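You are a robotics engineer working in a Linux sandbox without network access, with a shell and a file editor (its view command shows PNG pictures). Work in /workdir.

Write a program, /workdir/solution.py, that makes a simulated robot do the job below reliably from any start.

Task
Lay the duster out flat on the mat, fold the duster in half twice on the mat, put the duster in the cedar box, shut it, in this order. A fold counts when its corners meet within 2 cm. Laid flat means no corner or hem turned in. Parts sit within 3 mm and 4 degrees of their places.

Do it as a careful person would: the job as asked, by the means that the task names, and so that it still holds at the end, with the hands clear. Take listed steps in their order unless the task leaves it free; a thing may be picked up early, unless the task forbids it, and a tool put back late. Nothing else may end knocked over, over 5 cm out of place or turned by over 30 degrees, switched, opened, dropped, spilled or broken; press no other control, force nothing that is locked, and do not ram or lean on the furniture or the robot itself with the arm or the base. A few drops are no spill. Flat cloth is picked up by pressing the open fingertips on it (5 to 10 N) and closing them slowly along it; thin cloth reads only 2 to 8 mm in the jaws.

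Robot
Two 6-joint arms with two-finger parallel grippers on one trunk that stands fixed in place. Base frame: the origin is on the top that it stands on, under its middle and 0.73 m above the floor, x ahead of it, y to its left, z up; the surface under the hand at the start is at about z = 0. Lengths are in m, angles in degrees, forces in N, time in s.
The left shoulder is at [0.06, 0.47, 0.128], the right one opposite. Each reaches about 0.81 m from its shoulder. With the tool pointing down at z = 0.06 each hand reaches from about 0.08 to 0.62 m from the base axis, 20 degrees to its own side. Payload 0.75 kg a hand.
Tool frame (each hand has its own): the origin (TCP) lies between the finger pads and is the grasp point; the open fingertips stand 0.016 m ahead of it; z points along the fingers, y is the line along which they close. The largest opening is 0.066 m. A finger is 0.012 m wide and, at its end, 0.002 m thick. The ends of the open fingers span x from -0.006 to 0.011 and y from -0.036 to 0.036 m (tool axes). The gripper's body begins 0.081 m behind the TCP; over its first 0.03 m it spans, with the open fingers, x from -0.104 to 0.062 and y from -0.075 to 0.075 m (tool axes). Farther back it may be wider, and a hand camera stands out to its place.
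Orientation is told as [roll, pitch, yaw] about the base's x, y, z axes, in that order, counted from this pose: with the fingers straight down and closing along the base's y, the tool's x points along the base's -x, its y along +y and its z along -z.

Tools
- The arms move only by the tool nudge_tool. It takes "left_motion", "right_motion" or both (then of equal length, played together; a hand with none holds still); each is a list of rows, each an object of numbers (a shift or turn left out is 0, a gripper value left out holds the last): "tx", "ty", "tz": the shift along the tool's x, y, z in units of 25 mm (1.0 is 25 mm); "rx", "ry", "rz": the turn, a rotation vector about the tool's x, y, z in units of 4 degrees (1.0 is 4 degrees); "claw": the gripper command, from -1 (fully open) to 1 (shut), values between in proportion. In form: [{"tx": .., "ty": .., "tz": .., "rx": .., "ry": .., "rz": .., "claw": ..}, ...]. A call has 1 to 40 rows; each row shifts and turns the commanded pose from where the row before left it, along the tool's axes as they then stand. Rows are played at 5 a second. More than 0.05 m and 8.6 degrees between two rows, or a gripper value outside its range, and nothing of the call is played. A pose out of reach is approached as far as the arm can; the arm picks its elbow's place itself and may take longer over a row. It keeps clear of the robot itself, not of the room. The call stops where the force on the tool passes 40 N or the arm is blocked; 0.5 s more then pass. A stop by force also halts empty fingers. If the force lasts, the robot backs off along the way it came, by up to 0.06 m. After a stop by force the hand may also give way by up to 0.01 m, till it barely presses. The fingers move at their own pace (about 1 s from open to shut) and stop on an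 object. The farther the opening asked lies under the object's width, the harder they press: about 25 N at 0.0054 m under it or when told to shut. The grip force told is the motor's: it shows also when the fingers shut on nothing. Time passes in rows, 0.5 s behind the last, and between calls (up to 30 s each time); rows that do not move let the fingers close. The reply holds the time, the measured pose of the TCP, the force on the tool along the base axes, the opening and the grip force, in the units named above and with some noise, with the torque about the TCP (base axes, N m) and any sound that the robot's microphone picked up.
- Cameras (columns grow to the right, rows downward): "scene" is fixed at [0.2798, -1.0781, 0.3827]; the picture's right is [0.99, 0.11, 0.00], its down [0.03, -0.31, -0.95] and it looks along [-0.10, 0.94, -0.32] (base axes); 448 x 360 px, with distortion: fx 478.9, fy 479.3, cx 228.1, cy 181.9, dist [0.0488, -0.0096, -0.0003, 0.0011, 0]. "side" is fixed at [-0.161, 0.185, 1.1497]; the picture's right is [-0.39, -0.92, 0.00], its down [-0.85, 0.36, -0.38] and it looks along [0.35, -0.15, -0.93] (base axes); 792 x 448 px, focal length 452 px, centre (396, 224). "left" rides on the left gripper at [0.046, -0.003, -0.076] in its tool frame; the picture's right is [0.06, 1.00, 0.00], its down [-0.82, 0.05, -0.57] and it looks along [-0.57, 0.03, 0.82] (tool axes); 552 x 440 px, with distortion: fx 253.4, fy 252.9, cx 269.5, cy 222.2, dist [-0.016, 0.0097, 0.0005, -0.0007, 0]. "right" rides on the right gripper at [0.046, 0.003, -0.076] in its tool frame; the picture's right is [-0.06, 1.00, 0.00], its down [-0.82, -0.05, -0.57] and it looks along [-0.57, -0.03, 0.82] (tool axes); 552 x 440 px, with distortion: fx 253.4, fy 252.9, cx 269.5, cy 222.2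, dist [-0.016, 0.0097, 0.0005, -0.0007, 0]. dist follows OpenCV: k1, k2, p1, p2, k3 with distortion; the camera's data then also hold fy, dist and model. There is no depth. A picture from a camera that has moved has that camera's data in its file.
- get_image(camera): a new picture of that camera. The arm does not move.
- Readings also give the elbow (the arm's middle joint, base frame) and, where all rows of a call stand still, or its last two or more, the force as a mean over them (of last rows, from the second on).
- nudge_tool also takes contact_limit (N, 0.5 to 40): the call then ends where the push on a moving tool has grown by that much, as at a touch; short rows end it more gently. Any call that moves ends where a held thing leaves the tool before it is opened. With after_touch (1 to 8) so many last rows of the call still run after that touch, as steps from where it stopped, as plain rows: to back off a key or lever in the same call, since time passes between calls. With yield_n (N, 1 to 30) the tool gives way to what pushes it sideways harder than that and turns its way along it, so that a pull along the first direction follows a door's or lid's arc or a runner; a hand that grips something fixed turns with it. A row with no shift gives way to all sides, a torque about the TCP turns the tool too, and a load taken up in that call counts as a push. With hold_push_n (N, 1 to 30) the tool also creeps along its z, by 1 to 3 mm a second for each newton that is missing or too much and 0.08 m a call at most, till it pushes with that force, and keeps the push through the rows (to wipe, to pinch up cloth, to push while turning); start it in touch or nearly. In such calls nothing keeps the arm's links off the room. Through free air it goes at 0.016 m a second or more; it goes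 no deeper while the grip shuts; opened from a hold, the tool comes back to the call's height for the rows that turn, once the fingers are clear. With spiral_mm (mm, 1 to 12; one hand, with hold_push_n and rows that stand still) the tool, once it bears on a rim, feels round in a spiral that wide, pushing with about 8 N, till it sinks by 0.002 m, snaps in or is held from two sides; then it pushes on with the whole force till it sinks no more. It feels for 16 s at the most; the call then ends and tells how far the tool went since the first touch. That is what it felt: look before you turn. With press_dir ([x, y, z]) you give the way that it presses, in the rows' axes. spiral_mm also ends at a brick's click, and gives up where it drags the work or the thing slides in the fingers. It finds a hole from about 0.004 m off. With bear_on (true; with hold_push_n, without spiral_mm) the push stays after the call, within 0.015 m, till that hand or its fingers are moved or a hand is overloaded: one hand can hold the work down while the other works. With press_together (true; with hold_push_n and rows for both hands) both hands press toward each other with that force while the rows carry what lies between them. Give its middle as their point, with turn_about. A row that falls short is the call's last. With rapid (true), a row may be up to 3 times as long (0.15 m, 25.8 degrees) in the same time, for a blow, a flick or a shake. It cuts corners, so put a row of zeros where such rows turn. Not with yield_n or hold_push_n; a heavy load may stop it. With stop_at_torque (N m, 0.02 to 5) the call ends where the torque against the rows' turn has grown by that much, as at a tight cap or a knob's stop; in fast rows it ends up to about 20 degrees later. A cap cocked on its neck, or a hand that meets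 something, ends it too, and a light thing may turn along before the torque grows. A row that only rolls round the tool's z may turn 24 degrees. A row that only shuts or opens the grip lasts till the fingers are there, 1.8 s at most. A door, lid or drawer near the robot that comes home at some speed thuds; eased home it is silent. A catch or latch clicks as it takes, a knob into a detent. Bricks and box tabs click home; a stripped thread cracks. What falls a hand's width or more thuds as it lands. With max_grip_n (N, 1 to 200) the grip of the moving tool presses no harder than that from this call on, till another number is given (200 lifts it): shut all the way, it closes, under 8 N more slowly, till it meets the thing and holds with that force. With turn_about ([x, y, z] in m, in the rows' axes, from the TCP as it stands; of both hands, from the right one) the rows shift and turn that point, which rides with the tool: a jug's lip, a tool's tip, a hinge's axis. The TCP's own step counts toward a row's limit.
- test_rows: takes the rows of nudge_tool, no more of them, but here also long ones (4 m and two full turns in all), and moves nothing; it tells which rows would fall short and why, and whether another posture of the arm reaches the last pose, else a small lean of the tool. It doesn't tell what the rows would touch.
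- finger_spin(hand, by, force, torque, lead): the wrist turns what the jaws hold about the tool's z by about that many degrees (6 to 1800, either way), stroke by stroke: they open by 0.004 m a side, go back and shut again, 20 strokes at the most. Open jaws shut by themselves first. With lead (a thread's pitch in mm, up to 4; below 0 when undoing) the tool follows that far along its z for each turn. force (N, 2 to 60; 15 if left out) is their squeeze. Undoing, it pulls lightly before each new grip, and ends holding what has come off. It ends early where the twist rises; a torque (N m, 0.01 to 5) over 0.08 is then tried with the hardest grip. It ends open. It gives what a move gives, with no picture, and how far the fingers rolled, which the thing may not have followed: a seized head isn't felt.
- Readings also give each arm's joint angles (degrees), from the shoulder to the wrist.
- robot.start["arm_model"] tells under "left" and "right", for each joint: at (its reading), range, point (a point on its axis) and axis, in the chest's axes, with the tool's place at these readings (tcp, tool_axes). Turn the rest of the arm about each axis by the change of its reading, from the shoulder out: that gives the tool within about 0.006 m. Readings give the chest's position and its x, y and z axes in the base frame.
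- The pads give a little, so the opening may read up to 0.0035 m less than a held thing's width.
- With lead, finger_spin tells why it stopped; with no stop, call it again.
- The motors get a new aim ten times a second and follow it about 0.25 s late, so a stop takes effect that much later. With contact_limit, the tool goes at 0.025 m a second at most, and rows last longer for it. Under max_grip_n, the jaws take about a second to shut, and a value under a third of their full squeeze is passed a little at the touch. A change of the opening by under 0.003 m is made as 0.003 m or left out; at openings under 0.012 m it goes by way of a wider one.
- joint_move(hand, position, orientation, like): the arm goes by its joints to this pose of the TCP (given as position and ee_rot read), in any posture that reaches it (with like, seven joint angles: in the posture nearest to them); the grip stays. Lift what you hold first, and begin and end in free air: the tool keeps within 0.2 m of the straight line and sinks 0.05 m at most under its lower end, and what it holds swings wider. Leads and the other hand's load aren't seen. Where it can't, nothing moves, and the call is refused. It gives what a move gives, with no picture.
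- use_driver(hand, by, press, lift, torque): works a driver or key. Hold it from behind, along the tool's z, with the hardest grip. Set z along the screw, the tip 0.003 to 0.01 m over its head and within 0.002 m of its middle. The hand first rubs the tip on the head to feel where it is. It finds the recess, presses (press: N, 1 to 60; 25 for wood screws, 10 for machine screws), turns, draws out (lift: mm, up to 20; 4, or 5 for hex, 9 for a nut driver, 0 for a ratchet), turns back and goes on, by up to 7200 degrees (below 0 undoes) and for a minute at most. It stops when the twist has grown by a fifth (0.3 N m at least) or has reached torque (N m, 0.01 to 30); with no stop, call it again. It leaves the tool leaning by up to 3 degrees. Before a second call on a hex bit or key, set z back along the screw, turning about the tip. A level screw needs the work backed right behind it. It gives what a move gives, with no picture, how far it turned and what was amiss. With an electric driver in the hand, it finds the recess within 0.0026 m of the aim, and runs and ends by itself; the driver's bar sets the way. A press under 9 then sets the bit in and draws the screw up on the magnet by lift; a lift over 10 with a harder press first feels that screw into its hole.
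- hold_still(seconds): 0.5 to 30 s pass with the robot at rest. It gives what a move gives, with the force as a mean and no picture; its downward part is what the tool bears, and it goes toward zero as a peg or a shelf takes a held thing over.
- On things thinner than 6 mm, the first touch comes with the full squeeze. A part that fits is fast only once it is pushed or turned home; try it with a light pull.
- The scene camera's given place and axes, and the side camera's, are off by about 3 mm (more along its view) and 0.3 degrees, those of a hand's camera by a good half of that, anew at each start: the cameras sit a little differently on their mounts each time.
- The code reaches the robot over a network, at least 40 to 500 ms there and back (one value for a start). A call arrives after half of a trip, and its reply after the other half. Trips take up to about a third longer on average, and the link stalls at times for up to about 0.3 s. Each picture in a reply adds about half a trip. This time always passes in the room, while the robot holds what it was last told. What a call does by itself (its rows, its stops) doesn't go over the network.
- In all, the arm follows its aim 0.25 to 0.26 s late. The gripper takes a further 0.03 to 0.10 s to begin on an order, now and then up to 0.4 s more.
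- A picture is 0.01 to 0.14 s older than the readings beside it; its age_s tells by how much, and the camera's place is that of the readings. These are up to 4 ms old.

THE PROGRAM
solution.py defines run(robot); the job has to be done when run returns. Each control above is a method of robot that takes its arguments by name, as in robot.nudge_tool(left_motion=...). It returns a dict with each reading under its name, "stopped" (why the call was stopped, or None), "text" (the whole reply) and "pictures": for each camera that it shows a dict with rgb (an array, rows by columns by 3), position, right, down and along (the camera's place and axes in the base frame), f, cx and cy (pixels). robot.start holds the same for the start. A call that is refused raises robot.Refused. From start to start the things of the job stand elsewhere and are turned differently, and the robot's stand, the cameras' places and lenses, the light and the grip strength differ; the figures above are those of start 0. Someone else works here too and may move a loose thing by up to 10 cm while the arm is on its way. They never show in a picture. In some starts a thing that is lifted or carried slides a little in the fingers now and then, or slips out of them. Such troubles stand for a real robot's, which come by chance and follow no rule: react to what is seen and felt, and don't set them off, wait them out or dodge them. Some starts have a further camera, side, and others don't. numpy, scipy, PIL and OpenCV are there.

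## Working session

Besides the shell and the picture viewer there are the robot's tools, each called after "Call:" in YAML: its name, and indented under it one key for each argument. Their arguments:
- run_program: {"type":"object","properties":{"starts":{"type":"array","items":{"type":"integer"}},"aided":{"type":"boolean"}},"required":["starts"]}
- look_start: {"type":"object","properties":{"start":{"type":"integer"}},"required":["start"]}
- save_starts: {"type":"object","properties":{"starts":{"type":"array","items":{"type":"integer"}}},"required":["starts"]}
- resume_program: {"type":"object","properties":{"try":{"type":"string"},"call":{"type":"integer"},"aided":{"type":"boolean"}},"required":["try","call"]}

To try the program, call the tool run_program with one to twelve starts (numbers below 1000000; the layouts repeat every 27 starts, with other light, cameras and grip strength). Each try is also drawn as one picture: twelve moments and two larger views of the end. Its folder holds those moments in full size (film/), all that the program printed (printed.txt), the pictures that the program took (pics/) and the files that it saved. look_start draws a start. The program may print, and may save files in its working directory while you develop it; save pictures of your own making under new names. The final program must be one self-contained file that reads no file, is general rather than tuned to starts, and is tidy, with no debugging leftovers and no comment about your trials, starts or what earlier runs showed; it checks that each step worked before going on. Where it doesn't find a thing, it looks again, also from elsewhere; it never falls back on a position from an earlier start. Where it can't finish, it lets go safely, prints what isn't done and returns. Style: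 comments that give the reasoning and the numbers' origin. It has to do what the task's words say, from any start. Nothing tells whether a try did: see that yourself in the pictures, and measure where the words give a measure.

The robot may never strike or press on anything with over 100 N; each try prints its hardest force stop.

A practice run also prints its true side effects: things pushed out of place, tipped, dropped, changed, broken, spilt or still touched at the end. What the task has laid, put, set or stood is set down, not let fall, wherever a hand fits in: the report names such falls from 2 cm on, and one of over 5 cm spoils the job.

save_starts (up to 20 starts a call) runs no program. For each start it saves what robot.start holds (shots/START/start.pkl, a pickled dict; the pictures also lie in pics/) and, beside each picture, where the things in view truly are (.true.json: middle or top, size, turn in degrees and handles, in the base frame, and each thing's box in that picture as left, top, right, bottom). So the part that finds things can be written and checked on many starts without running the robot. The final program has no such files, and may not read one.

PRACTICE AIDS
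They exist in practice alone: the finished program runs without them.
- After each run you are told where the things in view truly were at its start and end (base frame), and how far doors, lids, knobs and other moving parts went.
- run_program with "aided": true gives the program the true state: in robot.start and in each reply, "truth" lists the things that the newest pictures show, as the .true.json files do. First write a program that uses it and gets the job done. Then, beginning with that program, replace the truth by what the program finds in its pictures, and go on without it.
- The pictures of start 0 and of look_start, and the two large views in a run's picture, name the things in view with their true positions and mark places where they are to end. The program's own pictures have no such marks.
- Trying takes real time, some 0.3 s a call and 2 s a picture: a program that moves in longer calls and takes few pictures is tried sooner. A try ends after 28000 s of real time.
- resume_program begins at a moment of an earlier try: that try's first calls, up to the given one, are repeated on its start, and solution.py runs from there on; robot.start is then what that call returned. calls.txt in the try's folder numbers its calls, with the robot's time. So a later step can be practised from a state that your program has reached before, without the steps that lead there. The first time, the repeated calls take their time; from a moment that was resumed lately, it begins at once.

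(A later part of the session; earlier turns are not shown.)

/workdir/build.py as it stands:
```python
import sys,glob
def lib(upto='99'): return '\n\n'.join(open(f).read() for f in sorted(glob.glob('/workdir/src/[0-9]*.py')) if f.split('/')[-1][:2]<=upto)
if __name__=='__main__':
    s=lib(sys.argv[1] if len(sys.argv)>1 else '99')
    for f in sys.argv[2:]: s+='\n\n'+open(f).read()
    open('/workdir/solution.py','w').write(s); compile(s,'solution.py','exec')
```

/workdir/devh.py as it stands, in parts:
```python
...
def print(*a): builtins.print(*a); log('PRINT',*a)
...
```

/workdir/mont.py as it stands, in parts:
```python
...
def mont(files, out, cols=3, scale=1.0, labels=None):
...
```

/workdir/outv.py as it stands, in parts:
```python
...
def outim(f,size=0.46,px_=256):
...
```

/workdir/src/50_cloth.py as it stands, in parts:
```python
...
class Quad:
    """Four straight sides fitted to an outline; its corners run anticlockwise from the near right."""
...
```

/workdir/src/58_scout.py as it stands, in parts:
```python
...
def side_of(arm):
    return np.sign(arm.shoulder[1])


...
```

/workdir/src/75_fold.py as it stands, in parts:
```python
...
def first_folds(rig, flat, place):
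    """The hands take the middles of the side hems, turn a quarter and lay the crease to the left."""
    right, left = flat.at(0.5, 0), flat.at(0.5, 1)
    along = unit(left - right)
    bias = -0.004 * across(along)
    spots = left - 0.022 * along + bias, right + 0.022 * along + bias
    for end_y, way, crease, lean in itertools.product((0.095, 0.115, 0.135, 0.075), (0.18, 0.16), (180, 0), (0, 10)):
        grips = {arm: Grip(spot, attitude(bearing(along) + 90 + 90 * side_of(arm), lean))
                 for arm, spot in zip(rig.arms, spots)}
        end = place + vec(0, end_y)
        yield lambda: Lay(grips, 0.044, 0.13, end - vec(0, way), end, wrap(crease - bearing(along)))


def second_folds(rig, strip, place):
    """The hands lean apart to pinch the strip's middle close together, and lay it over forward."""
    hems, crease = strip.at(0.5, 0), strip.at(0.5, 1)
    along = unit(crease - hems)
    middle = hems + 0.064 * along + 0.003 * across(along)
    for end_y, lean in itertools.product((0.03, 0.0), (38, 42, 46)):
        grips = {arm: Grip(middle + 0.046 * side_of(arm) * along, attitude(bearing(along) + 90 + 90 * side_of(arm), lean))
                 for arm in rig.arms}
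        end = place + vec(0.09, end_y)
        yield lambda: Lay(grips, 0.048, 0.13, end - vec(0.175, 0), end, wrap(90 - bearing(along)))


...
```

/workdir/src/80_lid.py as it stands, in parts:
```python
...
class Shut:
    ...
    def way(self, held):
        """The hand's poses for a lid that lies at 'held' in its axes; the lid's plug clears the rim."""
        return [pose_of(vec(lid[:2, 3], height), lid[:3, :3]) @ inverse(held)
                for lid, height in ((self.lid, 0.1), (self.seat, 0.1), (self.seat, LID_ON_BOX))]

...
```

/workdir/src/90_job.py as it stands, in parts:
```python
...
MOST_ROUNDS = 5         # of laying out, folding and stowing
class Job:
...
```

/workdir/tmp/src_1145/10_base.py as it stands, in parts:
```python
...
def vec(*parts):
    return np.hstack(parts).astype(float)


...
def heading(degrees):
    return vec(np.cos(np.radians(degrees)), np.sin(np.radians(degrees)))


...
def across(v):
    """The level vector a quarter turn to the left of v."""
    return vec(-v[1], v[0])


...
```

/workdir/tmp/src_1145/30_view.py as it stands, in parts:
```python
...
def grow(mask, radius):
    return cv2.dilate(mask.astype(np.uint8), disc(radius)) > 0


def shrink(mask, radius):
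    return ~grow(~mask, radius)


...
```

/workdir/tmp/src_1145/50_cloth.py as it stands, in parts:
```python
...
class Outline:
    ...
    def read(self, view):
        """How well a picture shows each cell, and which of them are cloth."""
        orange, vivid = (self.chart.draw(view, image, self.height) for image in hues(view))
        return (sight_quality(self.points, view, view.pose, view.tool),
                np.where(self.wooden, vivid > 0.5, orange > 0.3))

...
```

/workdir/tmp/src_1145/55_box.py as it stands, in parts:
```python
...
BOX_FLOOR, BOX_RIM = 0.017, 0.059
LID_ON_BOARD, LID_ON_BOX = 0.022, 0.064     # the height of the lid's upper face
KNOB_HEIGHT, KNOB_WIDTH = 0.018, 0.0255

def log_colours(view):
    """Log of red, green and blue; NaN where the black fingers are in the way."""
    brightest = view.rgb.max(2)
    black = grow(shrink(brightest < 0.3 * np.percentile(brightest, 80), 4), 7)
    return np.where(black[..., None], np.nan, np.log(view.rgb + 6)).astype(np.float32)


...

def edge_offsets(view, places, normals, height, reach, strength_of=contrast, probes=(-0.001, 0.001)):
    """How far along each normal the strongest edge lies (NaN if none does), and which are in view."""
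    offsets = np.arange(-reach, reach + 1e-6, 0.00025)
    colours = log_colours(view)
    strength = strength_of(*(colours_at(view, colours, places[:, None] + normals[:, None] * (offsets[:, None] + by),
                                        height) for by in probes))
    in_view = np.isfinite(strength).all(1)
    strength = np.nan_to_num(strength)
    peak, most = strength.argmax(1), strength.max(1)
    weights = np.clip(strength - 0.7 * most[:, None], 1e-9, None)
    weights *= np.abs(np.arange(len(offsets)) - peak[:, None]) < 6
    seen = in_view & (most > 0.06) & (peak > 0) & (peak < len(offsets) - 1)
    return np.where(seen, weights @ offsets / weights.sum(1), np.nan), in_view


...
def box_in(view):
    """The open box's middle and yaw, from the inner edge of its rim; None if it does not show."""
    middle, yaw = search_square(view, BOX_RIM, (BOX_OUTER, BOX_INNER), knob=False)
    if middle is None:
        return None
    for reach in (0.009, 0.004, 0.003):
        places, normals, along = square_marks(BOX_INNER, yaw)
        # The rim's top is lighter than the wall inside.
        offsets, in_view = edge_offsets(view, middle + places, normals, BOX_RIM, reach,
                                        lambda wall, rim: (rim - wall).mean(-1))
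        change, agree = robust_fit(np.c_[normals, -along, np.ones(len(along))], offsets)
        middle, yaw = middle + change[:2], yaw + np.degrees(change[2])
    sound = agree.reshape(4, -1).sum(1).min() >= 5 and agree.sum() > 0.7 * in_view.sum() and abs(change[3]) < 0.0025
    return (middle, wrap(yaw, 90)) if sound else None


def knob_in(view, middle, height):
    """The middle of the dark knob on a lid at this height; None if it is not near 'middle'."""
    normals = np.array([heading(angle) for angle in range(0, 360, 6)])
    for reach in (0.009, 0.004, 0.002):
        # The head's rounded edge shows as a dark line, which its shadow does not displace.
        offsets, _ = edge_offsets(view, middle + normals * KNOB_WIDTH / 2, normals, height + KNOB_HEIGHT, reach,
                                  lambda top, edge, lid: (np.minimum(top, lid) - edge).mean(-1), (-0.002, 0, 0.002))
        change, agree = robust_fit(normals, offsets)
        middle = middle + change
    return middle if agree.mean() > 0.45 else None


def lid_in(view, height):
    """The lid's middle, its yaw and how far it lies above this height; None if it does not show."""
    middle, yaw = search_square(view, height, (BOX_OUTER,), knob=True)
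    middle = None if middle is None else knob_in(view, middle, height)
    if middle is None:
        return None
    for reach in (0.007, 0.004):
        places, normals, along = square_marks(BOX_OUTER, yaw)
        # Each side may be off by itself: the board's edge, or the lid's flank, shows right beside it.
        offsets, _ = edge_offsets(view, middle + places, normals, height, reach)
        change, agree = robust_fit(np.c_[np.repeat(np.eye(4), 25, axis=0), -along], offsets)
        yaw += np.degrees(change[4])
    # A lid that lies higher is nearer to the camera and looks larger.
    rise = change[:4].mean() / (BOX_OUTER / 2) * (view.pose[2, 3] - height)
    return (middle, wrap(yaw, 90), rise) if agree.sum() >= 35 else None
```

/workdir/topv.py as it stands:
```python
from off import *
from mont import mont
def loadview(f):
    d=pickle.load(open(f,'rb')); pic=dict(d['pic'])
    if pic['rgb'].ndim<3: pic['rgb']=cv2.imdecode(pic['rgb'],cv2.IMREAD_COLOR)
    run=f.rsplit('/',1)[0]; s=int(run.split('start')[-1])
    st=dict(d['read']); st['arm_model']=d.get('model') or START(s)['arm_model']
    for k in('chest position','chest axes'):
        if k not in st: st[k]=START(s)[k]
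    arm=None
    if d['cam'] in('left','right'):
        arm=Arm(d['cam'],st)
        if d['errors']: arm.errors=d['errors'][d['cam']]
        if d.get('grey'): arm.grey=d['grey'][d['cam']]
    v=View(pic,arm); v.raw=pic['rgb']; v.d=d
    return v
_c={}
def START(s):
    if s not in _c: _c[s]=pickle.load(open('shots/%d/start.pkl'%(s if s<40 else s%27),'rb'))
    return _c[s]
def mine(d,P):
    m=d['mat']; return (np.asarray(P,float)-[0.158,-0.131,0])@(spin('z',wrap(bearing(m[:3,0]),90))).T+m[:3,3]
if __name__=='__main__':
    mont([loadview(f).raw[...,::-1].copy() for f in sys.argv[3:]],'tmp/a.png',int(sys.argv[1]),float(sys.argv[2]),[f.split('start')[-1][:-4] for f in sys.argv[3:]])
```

View /workdir/tmp/a.png

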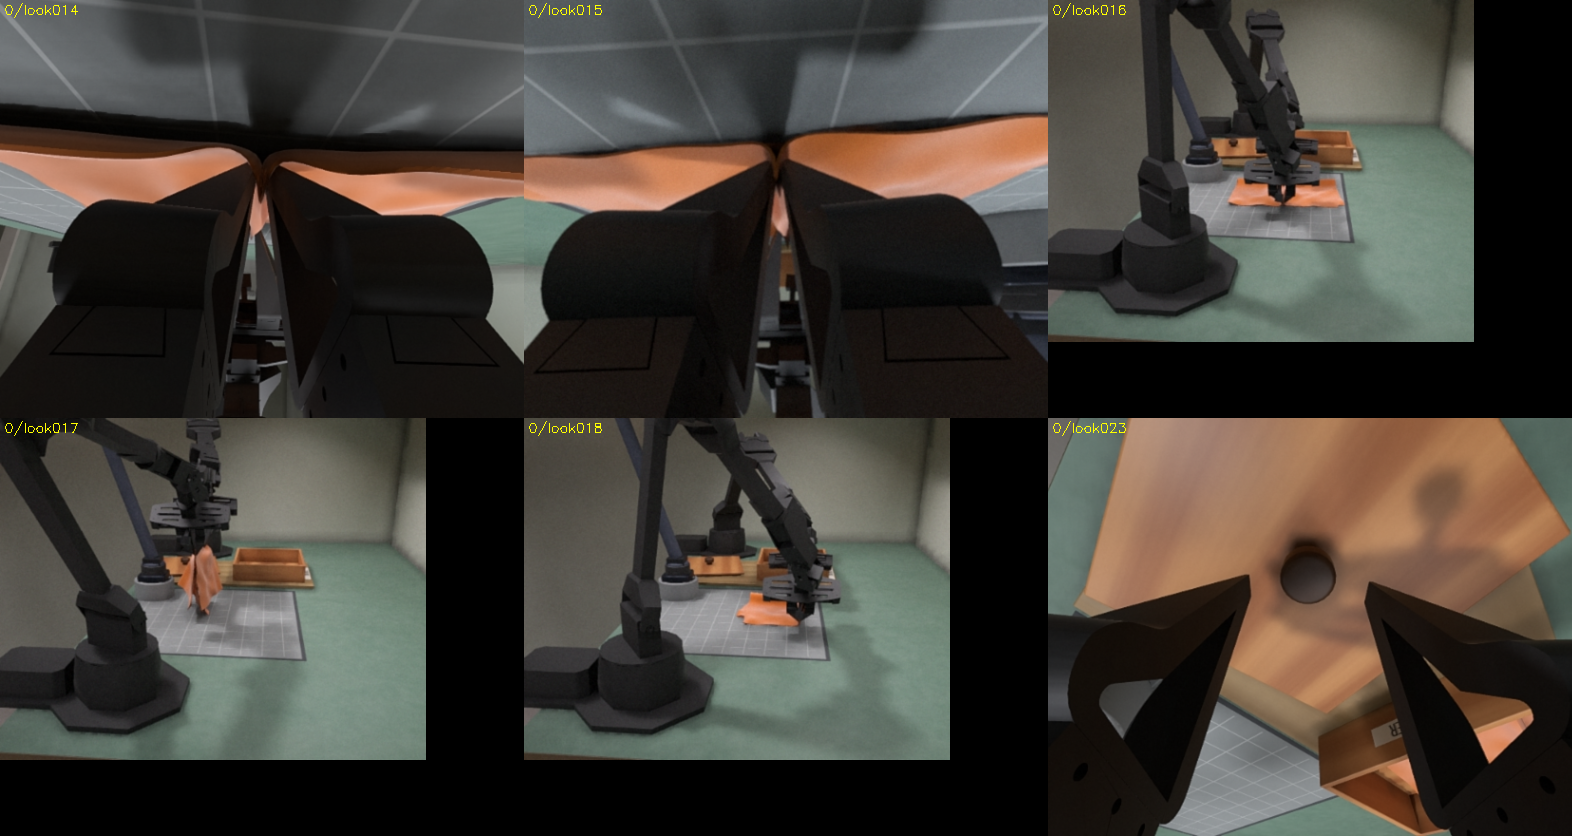

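```bash
cd /workdir && python3 - <<'P'
p='/workdir/src/55_box.py'; s=open(p).read()
s=s.replace('''def log_colours(view):
    """Log of red, green and blue; NaN where the black fingers are in the way."""
    brightest = view.rgb.max(2)
    black = grow(shrink(brightest < 0.3 * np.percentile(brightest, 80), 4), 7)
''','''def log_colours(view, darkest=0.3):
    """Log of red, green and blue; NaN where the black fingers are in the way."""
    brightest = view.rgb.max(2)
    black = grow(shrink(brightest < darkest * np.percentile(brightest, 80), 4), 7)
''')
s=s.replace('''def edge_offsets(view, places, normals, height, reach, strength_of=contrast, probes=(-0.001, 0.001)):''','''def edge_offsets(view, colours, places, normals, height, reach, strength_of=contrast, probes=(-0.001, 0.001)):''')
s=s.replace('''    colours = log_colours(view)
    strength = strength_of''','''    strength = strength_of''')
s=s.replace('''edge_offsets(view, middle + places, normals, BOX_RIM, reach,''','''edge_offsets(view, log_colours(view), middle + places, normals, BOX_RIM, reach,''')
s=s.replace('''edge_offsets(view, middle + places, normals, height, reach)''','''edge_offsets(view, log_colours(view), middle + places, normals, height, reach)''')
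s=s.replace('''        offsets, _ = edge_offsets(view, middle + normals * KNOB_WIDTH / 2, normals, height + KNOB_HEIGHT, reach,
                                  lambda top, edge, lid: (np.minimum(top, lid) - edge).mean(-1), (-0.002, 0, 0.002))''','''        offsets, _ = edge_offsets(view, colours, middle + normals * KNOB_WIDTH / 2, normals, height + KNOB_HEIGHT, reach,
                                  lambda top, edge, lid: (np.minimum(top, lid) - edge).mean(-1), (-0.002, 0, 0.002))''')
s=s.replace('''    normals = np.array([heading(angle) for angle in range(0, 360, 6)])
''','''    normals = np.array([heading(angle) for angle in range(0, 360, 6)])
    colours = log_colours(view, darkest=0)      # the knob is nearly as dark as the fingers
''')
open(p,'w').write(s)
p='/workdir/src/75_fold.py'; s=open(p).read()
s=s.replace("bias = -0.004 * across(along)","bias = -0.0015 * across(along)")
s=s.replace("middle = hems + 0.064 * along + 0.003 * across(along)","middle = hems + 0.068 * along + 0.001 * across(along)")
s=s.replace("(38, 42, 46)):","(42, 45, 39)):").replace("middle + 0.046 * side_of(arm)","middle + 0.038 * side_of(arm)")
open(p,'w').write(s)
P
cat > t1.py <<'E'
from topv import *
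for n in (23,26,29,32):
    v=loadview('runs/048_start0/look%03d.pkl'%n)
    print(knob_in(v,vec(0.0364,0.2271),LID_ON_BOARD), knob_in(v,vec(0.0414,0.2271),LID_ON_BOARD), knob_in(v,vec(0.0564,0.2271),LID_ON_BOARD))
for n in (22,25): print(lid_in(loadview('runs/048_start0/look%03d.pkl'%n),LID_ON_BOARD))
E
python3 t1.py; awk '/^STEP shut/{f=1} f&&n++<22' runs/048_start0/log.txt | cut -c1-150
```

```text
[0.0374 0.2268] [0.0374 0.2268] None
[0.0372 0.2268] [0.0372 0.2268] None
[0.0373 0.2267] [0.0373 0.2267] None
[0.0375 0.2267] [0.0375 0.2267] None
(array([0.0364, 0.2271]), np.float64(11.034167269065037), np.float64(-8.988397159338114e-05))
(array([0.0364, 0.2269]), np.float64(11.036592040808102), np.float64(-0.0002425678857125188))
STEP shut t313 #80
 #82 t316.8 l 7 [0.0443, 0.2107, 0.1822] [-0.9, 24.1, -91.5] F [-0.5, -11.5, 1.3] w 0.0658 0.1   
 #83 look 22 left 
FOUND lid [ 36.4 227.1] [11.0342  0.0219] (array([ 36.2, 226.4,  27. ]), -79.0, 0) t317 #83
PLAN Shut tried 1 tests 1 cpu 0.0 0
 #85 t321.6 l 10 [0.0346, 0.2204, 0.0799] [-1.7, -1.1, -45.9] F [-0.6, -1.6, 4.7] w 0.0497 0.0   
 #85 t321.6 r 10 [0.2737, -0.2745, 0.2162] [-1.3, 0.1, 47.2] F [-0.3, -0.1, 0.4] w 0.0499 0.0   
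 #86 t322.8 l 2 [0.0347, 0.2215, 0.074] [-1.6, -1.0, -45.8] F [0.6, -0.7, 5.9] w 0.0497 0.1   
 #87 look 23 left 
ACT knob False 0.0497 t323 #87
 #88 t324.6 l 4 [0.0347, 0.2218, 0.0737] [-1.5, -0.9, -45.8] F [-0.07, -0.58, 4.89] w 0.0497 0.0   
 #89 t326.3 l 5 [0.035, 0.2252, 0.1411] [-0.1, 0.2, -45.9] F [0.4, -1.5, -7.2] w 0.0497 0.1   
 #91 t329.0 l 9 [0.2861, 0.1912, 0.1826] [-0.5, 23.2, -91.4] F [-5.6, 9.3, -3.2] w 0.0658 0.0   
 #92 look 24 left 
 #94 t334.0 l 7 [0.0385, 0.2082, 0.1819] [-0.8, 23.8, -91.2] F [0.5, -8.6, 1.6] w 0.0658 0.1   
 #95 look 25 left 
FOUND lid [ 36.4 226.9] [11.0366  0.0218] (array([ 36.2, 226.4,  27. ]), -79.0, 0) t334 #95
PLAN Shut tried 1 tests 1 cpu 0.0 0
 #97 t338.6 l 10 [0.0357, 0.222, 0.0809] [-1.7, -1.0, -46.0] F [-0.8, -1.3, 4.7] w 0.0497 0.0   
 #97 t338.6 r 10 [0.274, -0.2745, 0.2157] [-1.3, 0.2, 47.2] F [-0.4, -0.7, 1.5] w 0.0499 0.1   
 #98 t339.7 l 2 [0.0348, 0.221, 0.0738] [-1.5, -0.9, -45.9] F [0.1, -0.4, 6.1] w 0.0497 0.0   
 #99 look 26 left 
```

```bash
cd /workdir && cat > exp.py <<'E'
MOST_LAYS=9; MOST_ROUNDS=1
Quad.is_folded=lambda q,l,w: np.abs(q.sides-[l,w,l,w]).max()<0.045
_fold=Job.fold
def fold(job,*a):
    job.shift_onto_mat=lambda q: vec(0,0)
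    return _fold(job,*a)
Job.fold=fold
E
python3 build.py 99 devh.py exp.py
```

```text
(no output)
```

Call:
run_program:
  starts: [12,13,14,15,16,17,18,19,20,21,22,23]
  aided: true

```text
start 12: the program ran to its end; ended at 408 s after 217 calls; force stops 0; side effects: none; picture: runs/049_start12/film.png
truly, at the start (base frame, m): duster middle [0.358, -0.476, 0.015], its own corners [[0.383, -0.591, 0.008], [0.306, -0.552, 0.011], [0.347, -0.374, 0.001], [0.45, -0.487, 0.004]], 35% lying open; mat top [0.158, -0.131, 0.0], turned 90.0 degrees; duster box top [0.288, 0.204, 0.017], turned -180.0 degrees; cedar lid middle [0.052, 0.257, 0.027], turned -81.0 degrees; cedar box middle [0.288, 0.204, 0.035], turned -90.0 degrees; cedar box job board middle [0.183, 0.204, 0.006], turned -90.0 degrees
truly, at the end (base frame, m): duster middle [0.273, -0.119, 0.013], its own corners [[0.233, -0.105, 0.025], [0.232, -0.196, 0.001], [0.249, 0.044, 0.004], [0.259, -0.101, 0.001]], 35% lying open; mat top [0.158, -0.131, 0.0], turned 90.0 degrees; duster box top [0.288, 0.204, 0.017], turned -180.0 degrees; cedar lid middle [0.052, 0.257, 0.027], turned -81.0 degrees; cedar box middle [0.288, 0.204, 0.035], turned -90.0 degrees; cedar box job board middle [0.183, 0.204, 0.006], turned -90.0 degrees
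Gave up: the duster will not lie flat.  Not done: lay the duster out flat; fold it once; fold it again; put it in the box; shut the box.

start 13: the program ran to its end; ended at 377 s after 217 calls; force stops 1, the hardest at 40 N; side effects: none; picture: runs/049_start13/film.png
truly, at the start (base frame, m): duster middle [0.327, -0.502, 0.016], its own corners [[0.377, -0.602, 0.019], [0.304, -0.578, 0.021], [0.279, -0.366, 0.007], [0.383, -0.542, 0.007]], 30% lying open; mat top [0.158, -0.131, 0.0], turned 90.0 degrees; duster box top [0.288, 0.204, 0.017], turned -180.0 degrees; cedar lid middle [0.063, 0.204, 0.027], turned -90.0 degrees; cedar box middle [0.288, 0.204, 0.035], turned -90.0 degrees; cedar box job board middle [0.183, 0.204, 0.006], turned -90.0 degrees
truly, at the end (base frame, m): duster middle [0.187, -0.132, 0.004], its own corners [[0.069, -0.006, 0.001], [0.267, -0.017, 0.001], [0.336, -0.253, 0.001], [0.065, -0.273, 0.001]], 85% lying open; mat top [0.158, -0.131, 0.0], turned 90.0 degrees; duster box top [0.288, 0.204, 0.017], turned -180.0 degrees; cedar lid middle [0.063, 0.204, 0.027], turned -90.0 degrees; cedar box middle [0.288, 0.204, 0.035], turned -90.0 degrees; cedar box job board middle [0.183, 0.204, 0.006], turned -90.0 degrees
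Gave up: the duster will not lie flat.  Not done: lay the duster out flat; fold it once; fold it again; put it in the box; shut the box.

start 14: the program ran to its end; ended at 124 s after 81 calls; force stops 0; side effects: none; picture: runs/049_start14/film.png
truly, at the start (base frame, m): duster middle [0.326, -0.438, 0.015], its own corners [[0.351, -0.555, 0.01], [0.274, -0.51, 0.013], [0.313, -0.298, 0.001], [0.373, -0.49, 0.018]], 33% lying open; mat top [0.158, -0.131, 0.0], turned 90.0 degrees; duster box top [0.288, 0.204, 0.017], turned -180.0 degrees; cedar lid middle [0.063, 0.204, 0.027], turned -90.0 degrees; cedar box middle [0.288, 0.204, 0.035], turned -90.0 degrees; cedar box job board middle [0.183, 0.204, 0.006], turned -90.0 degrees
truly, at the end (base frame, m): duster middle [0.373, -0.151, 0.004], its own corners [[0.402, -0.347, 0.001], [0.257, -0.171, 0.001], [0.417, 0.042, 0.014], [0.275, -0.122, 0.001]], 53% lying open; mat top [0.158, -0.131, 0.0], turned 90.0 degrees; duster box top [0.288, 0.204, 0.017], turned -180.0 degrees; cedar lid middle [0.063, 0.204, 0.027], turned -90.0 degrees; cedar box middle [0.288, 0.204, 0.035], turned -90.0 degrees; cedar box job board middle [0.183, 0.204, 0.006], turned -90.0 degrees
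Gave up: the left arm does not reach [ 0.402 -0.026  0.026].  Not done: lay the duster out flat; fold it once; fold it again; put it in the box; shut the box.

start 15: the program ran to its end; ended at 342 s after 192 calls; force stops 0; side effects: none; picture: runs/049_start15/film.png
truly, at the start (base frame, m): duster middle [0.287, -0.439, 0.016], its own corners [[0.363, -0.498, 0.006], [0.277, -0.523, 0.014], [0.204, -0.346, 0.001], [0.366, -0.43, 0.024]], 35% lying open; mat top [0.158, -0.131, 0.0], turned 90.0 degrees; duster box top [0.288, 0.204, 0.017], turned -180.0 degrees; cedar lid middle [0.063, 0.204, 0.027], turned -90.0 degrees; cedar box middle [0.288, 0.204, 0.035], turned -90.0 degrees; cedar box job board middle [0.183, 0.204, 0.006], turned -90.0 degrees
truly, at the end (base frame, m): duster middle [0.249, -0.146, 0.01], its own corners [[0.233, -0.183, 0.001], [0.237, -0.273, 0.008], [0.211, -0.178, 0.009], [0.257, 0.008, 0.025]], 44% lying open; mat top [0.158, -0.131, 0.0], turned 90.0 degrees; duster box top [0.288, 0.204, 0.017], turned -180.0 degrees; cedar lid middle [0.063, 0.204, 0.027], turned -90.0 degrees; cedar box middle [0.288, 0.204, 0.035], turned -90.0 degrees; cedar box job board middle [0.183, 0.204, 0.006], turned -90.0 degrees
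Gave up: a move was refused: row 1 steps farther than a row can; nothing moved.  Not done: lay the duster out flat; fold it once; fold it again; put it in the box; shut the box.

start 16: the program ran to its end; ended at 389 s after 224 calls; force stops 0; side effects: none; picture: runs/049_start16/film.png
truly, at the start (base frame, m): duster middle [0.342, -0.458, 0.015], its own corners [[0.375, -0.571, 0.02], [0.308, -0.536, 0.023], [0.301, -0.324, 0.002], [0.433, -0.457, 0.003]], 33% lying open; mat top [0.158, -0.131, 0.0], turned 90.0 degrees; duster box top [0.288, 0.204, 0.017], turned -180.0 degrees; cedar lid middle [0.07, 0.223, 0.027], turned -177.0 degrees; cedar box middle [0.288, 0.204, 0.035], turned -90.0 degrees; cedar box job board middle [0.183, 0.204, 0.006], turned -90.0 degrees
truly, at the end (base frame, m): duster middle [0.239, -0.085, 0.012], its own corners [[0.172, -0.169, 0.001], [0.248, -0.202, 0.001], [0.215, -0.035, 0.001], [0.141, -0.067, 0.001]], 34% lying open; mat top [0.158, -0.131, 0.0], turned 90.0 degrees; duster box top [0.288, 0.204, 0.017], turned -180.0 degrees; cedar lid middle [0.07, 0.223, 0.027], turned -177.0 degrees; cedar box middle [0.288, 0.204, 0.035], turned -90.0 degrees; cedar box job board middle [0.183, 0.204, 0.006], turned -90.0 degrees
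Gave up: the fold's corners do not meet.  Not done: fold it again; put it in the box; shut the box.

start 17: the program ran to its end; ended at 478 s after 289 calls; force stops 0; side effects: none; picture: runs/049_start17/film.png
truly, at the start (base frame, m): duster middle [0.308, -0.434, 0.017], its own corners [[0.316, -0.546, 0.025], [0.256, -0.515, 0.001], [0.301, -0.297, 0.006], [0.353, -0.496, 0.001]], 33% lying open; mat top [0.158, -0.131, 0.0], turned 90.0 degrees; duster box top [0.288, 0.204, 0.017], turned -180.0 degrees; cedar lid middle [0.063, 0.204, 0.027], turned -90.0 degrees; cedar box middle [0.288, 0.204, 0.035], turned -90.0 degrees; cedar box job board middle [0.183, 0.204, 0.006], turned -90.0 degrees
truly, at the end (base frame, m): duster middle [0.288, 0.208, 0.026], its own corners [[0.224, 0.13, 0.023], [0.244, 0.124, 0.019], [0.226, 0.149, 0.018], [0.215, 0.173, 0.018]], 27% lying open; mat top [0.158, -0.131, 0.0], turned 90.0 degrees; duster box top [0.288, 0.204, 0.017], turned -180.0 degrees; cedar lid middle [0.288, 0.203, 0.069], turned -90.0 degrees; cedar box middle [0.288, 0.204, 0.035], turned -90.0 degrees; cedar box job board middle [0.183, 0.204, 0.006], turned -90.0 degrees
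Done: the duster is folded twice and lies in the shut box.

start 18: the program ran to its end; ended at 237 s after 146 calls; force stops 0; side effects: none; picture: runs/049_start18/film.png
truly, at the start (base frame, m): duster middle [0.299, -0.485, 0.015], its own corners [[0.365, -0.578, 0.002], [0.283, -0.563, 0.02], [0.234, -0.374, 0.001], [0.375, -0.504, 0.009]], 31% lying open; mat top [0.158, -0.131, 0.0], turned 90.0 degrees; duster box top [0.288, 0.204, 0.017], turned -180.0 degrees; cedar lid middle [0.063, 0.204, 0.027], turned -90.0 degrees; cedar box middle [0.288, 0.204, 0.035], turned -90.0 degrees; cedar box job board middle [0.183, 0.204, 0.006], turned -90.0 degrees
truly, at the end (base frame, m): duster middle [0.231, -0.11, 0.002], its own corners [[0.352, -0.247, 0.001], [0.086, -0.243, 0.002], [0.104, 0.014, 0.001], [0.365, 0.015, 0.011]], 94% lying open; mat top [0.158, -0.131, 0.0], turned 90.0 degrees; duster box top [0.288, 0.204, 0.017], turned -180.0 degrees; cedar lid middle [0.063, 0.204, 0.027], turned -90.0 degrees; cedar box middle [0.288, 0.204, 0.035], turned -90.0 degrees; cedar box job board middle [0.183, 0.204, 0.006], turned -90.0 degrees
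Gave up: the left arm does not reach [ 0.077 -0.238  0.057].  Not done: lay the duster out flat; fold it once; fold it again; put it in the box; shut the box.

start 19: the program ran to its end; ended at 432 s after 261 calls; force stops 0; side effects: none; picture: runs/049_start19/film.png
truly, at the start (base frame, m): duster middle [0.322, -0.495, 0.016], its own corners [[0.39, -0.594, 0.019], [0.312, -0.576, 0.017], [0.273, -0.39, 0.001], [0.407, -0.506, 0.023]], 32% lying open; mat top [0.158, -0.131, 0.0], turned 90.0 degrees; duster box top [0.288, 0.204, 0.017], turned -180.0 degrees; cedar lid middle [0.04, 0.24, 0.027], turned 86.0 degrees; cedar box middle [0.288, 0.204, 0.035], turned -90.0 degrees; cedar box job board middle [0.183, 0.204, 0.006], turned -90.0 degrees
truly, at the end (base frame, m): duster middle [0.247, -0.09, 0.012], its own corners [[0.216, -0.091, 0.001], [0.195, -0.159, 0.001], [0.183, -0.171, 0.001], [0.152, -0.063, 0.001]], 29% lying open; mat top [0.158, -0.131, 0.0], turned 90.0 degrees; duster box top [0.288, 0.204, 0.017], turned -180.0 degrees; cedar lid middle [0.04, 0.24, 0.027], turned 86.0 degrees; cedar box middle [0.288, 0.204, 0.035], turned -90.0 degrees; cedar box job board middle [0.183, 0.204, 0.006], turned -90.0 degrees
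Gave up: the fold's corners do not meet.  Not done: fold it again; put it in the box; shut the box.

start 20: the program ran to its end; ended at 436 s after 214 calls; force stops 5, the hardest at 47 N; side effects: none; picture: runs/049_start20/film.png
truly, at the start (base frame, m): duster middle [0.349, -0.484, 0.016], its own corners [[0.405, -0.562, 0.004], [0.318, -0.561, 0.019], [0.277, -0.356, 0.005], [0.425, -0.522, 0.008]], 32% lying open; mat top [0.158, -0.131, 0.0], turned 90.0 degrees; duster box top [0.288, 0.204, 0.017], turned -180.0 degrees; cedar lid middle [0.052, 0.259, 0.027], turned -83.0 degrees; cedar box middle [0.288, 0.204, 0.035], turned -90.0 degrees; cedar box job board middle [0.183, 0.204, 0.006], turned -90.0 degrees
truly, at the end (base frame, m): duster middle [0.259, -0.147, 0.012], its own corners [[0.26, -0.188, 0.001], [0.271, 0.025, 0.001], [0.27, -0.177, 0.01], [0.262, -0.324, 0.003]], 48% lying open; mat top [0.158, -0.131, 0.0], turned 90.0 degrees; duster box top [0.288, 0.204, 0.017], turned -180.0 degrees; cedar lid middle [0.052, 0.259, 0.027], turned -83.0 degrees; cedar box middle [0.288, 0.204, 0.035], turned -90.0 degrees; cedar box job board middle [0.183, 0.204, 0.006], turned -90.0 degrees
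Gave up: the duster will not lie flat.  Not done: lay the duster out flat; fold it once; fold it again; put it in the box; shut the box.

start 21: the program ran to its end; ended at 307 s after 204 calls; force stops 1, the hardest at 43 N; side effects: none; picture: runs/049_start21/film.png
truly, at the start (base frame, m): duster middle [0.311, -0.474, 0.015], its own corners [[0.384, -0.542, 0.001], [0.298, -0.567, 0.012], [0.238, -0.379, 0.001], [0.396, -0.423, 0.001]], 38% lying open; mat top [0.158, -0.131, 0.0], turned 90.0 degrees; duster box top [0.288, 0.204, 0.017], turned -180.0 degrees; cedar lid middle [0.058, 0.239, 0.027], turned -92.0 degrees; cedar box middle [0.288, 0.204, 0.035], turned -90.0 degrees; cedar box job board middle [0.183, 0.204, 0.006], turned -90.0 degrees
truly, at the end (base frame, m): duster middle [0.217, -0.125, 0.001], its own corners [[0.353, -0.264, 0.001], [0.076, -0.259, 0.002], [0.085, 0.016, 0.001], [0.358, 0.002, 0.001]], 100% lying open; mat top [0.158, -0.131, 0.0], turned 90.0 degrees; duster box top [0.288, 0.204, 0.017], turned -180.0 degrees; cedar lid middle [0.058, 0.239, 0.027], turned -92.0 degrees; cedar box middle [0.288, 0.204, 0.035], turned -90.0 degrees; cedar box job board middle [0.183, 0.204, 0.006], turned -90.0 degrees
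Gave up: the hands cannot fold the duster where it lies.  Not done: fold it once; fold it again; put it in the box; shut the box.

start 22: the program ran to its end; ended at 385 s after 222 calls; force stops 1, the hardest at 45 N; side effects: none; picture: runs/049_start22/film.png
truly, at the start (base frame, m): duster middle [0.309, -0.457, 0.018], its own corners [[0.336, -0.562, 0.001], [0.257, -0.524, 0.014], [0.269, -0.316, 0.002], [0.378, -0.503, 0.034]], 32% lying open; mat top [0.158, -0.131, 0.0], turned 90.0 degrees; duster box top [0.288, 0.204, 0.017], turned -180.0 degrees; cedar lid middle [0.063, 0.204, 0.027], turned -90.0 degrees; cedar box middle [0.288, 0.204, 0.035], turned -90.0 degrees; cedar box job board middle [0.183, 0.204, 0.006], turned -90.0 degrees
truly, at the end (base frame, m): duster middle [0.223, -0.146, 0.001], its own corners [[0.359, -0.007, 0.002], [0.084, -0.016, 0.001], [0.099, -0.286, 0.001], [0.363, -0.28, 0.002]], 100% lying open; mat top [0.158, -0.131, 0.0], turned 90.0 degrees; duster box top [0.288, 0.204, 0.017], turned -180.0 degrees; cedar lid middle [0.063, 0.204, 0.027], turned -90.0 degrees; cedar box middle [0.288, 0.204, 0.035], turned -90.0 degrees; cedar box job board middle [0.183, 0.204, 0.006], turned -90.0 degrees
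Gave up: the duster will not lie flat.  Not done: lay the duster out flat; fold it once; fold it again; put it in the box; shut the box.

start 23: the program ran to its end; ended at 435 s after 222 calls; force stops 0; side effects: none; picture: runs/049_start23/film.png
truly, at the start (base frame, m): duster middle [0.336, -0.464, 0.016], its own corners [[0.354, -0.586, 0.021], [0.281, -0.553, 0.001], [0.337, -0.335, 0.001], [0.428, -0.484, 0.001]], 35% lying open; mat top [0.158, -0.131, 0.0], turned 90.0 degrees; duster box top [0.288, 0.204, 0.017], turned -180.0 degrees; cedar lid middle [0.063, 0.204, 0.027], turned -90.0 degrees; cedar box middle [0.288, 0.204, 0.035], turned -90.0 degrees; cedar box job board middle [0.183, 0.204, 0.006], turned -90.0 degrees
truly, at the end (base frame, m): duster middle [0.271, -0.155, 0.011], its own corners [[0.261, 0.036, 0.003], [0.244, -0.16, 0.001], [0.259, -0.335, 0.026], [0.229, -0.198, 0.014]], 35% lying open; mat top [0.158, -0.131, 0.0], turned 90.0 degrees; duster box top [0.288, 0.204, 0.017], turned -180.0 degrees; cedar lid middle [0.063, 0.204, 0.027], turned -90.0 degrees; cedar box middle [0.288, 0.204, 0.035], turned -90.0 degrees; cedar box job board middle [0.183, 0.204, 0.006], turned -90.0 degrees
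Gave up: the duster will not lie flat.  Not done: lay the duster out flat; fold it once; fold it again; put it in the box; shut the box.
```

```bash
cd /workdir; cat > sheet.py <<'E'
# sheet.py RUN cols size start... : one row (or more) per start
from outv import *
run,cols,size=sys.argv[1],int(sys.argv[2]),float(sys.argv[3]); ims=[];labs=[]
ds=sorted(glob.glob('runs/%s_start*'%run),key=lambda d:int(d.split('start')[-1]))
for d in ds:
    if sys.argv[4:] and d.split('start')[-1] not in sys.argv[4:]: continue
    r=[outim(f,size,1590//cols) for f in sorted(glob.glob(d+'/out*.pkl'))]
    ims+=[x[0] for x in r]; labs+=[x[1] for x in r]
    while len(ims)%cols: ims.append(ims[-1]*0); labs.append('')
mont(ims,'tmp/a.png',cols,1,labs)
E
python3 sheet.py 049 10 0.46; for d in runs/049_start*; do echo ${d#*_start}: $(grep -E "^ACT" $d/log.txt | cut -d' ' -f2-5 | sed 's/ t[0-9].*//; s/True//; s/, /,/' | tr '\n' ';'); done
```

```text
12: corner [39];ends [30,41];corner [23];ends False [133,0];ends [35,23];hem [41,37];hem [23,37];ends [28,23];corner [23];
13: corner [24];ends [24,21];corner [24];ends [28,28];corner [24];ends [18,38];corner [32];ends [21,126];hem [46,35];
14: corner [26];ends [26,19];
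15: corner [29];ends [32,25];corner False [0];ends [29,22];hem [38,31];hem False [0,49];ends [31,22];corner [23];
16: corner [23];ends [18,21];hem [29,29];hem [22,26];ends [21,30];hem [27,32];F1 [30,30];F2 [20,21];
17: corner [32];ends [23,23];corner False [0];ends [19,21];hem [23,27];hem [21,34];ends [23,23];hem [19,25];F1 [21,19];F2 [32,21];beak 0.0021 [-15,;knob 0.0271;
18: corner [22];ends [115,19];hem [22,19];hem [30,26];stretch;
19: corner [24];ends [120,24];hem [24,16];hem [20,28];stretch;hem False [0,12];hem [24,28];slide;slide;F1 [20,24];F2 [32,20];
20: corner [26];ends [17,23];hem [23,23];hem [26,23];ends [69,23];hem [17,26];hem False [0,30];ends [23,20];corner [26];
21: corner [26];ends [29,139];hem [20,26];hem [26,26];slide;slide;slide;
22: corner [25];ends [28,22];corner [25];ends [22,22];hem [19,28];hem False [0,28];hem [22,37];hem [22,28];slide;
23: corner [22];ends [33,25];corner [25];ends [29,24];corner [34];ends [29,37];corner [22];ends [24,33];corner [37];
```

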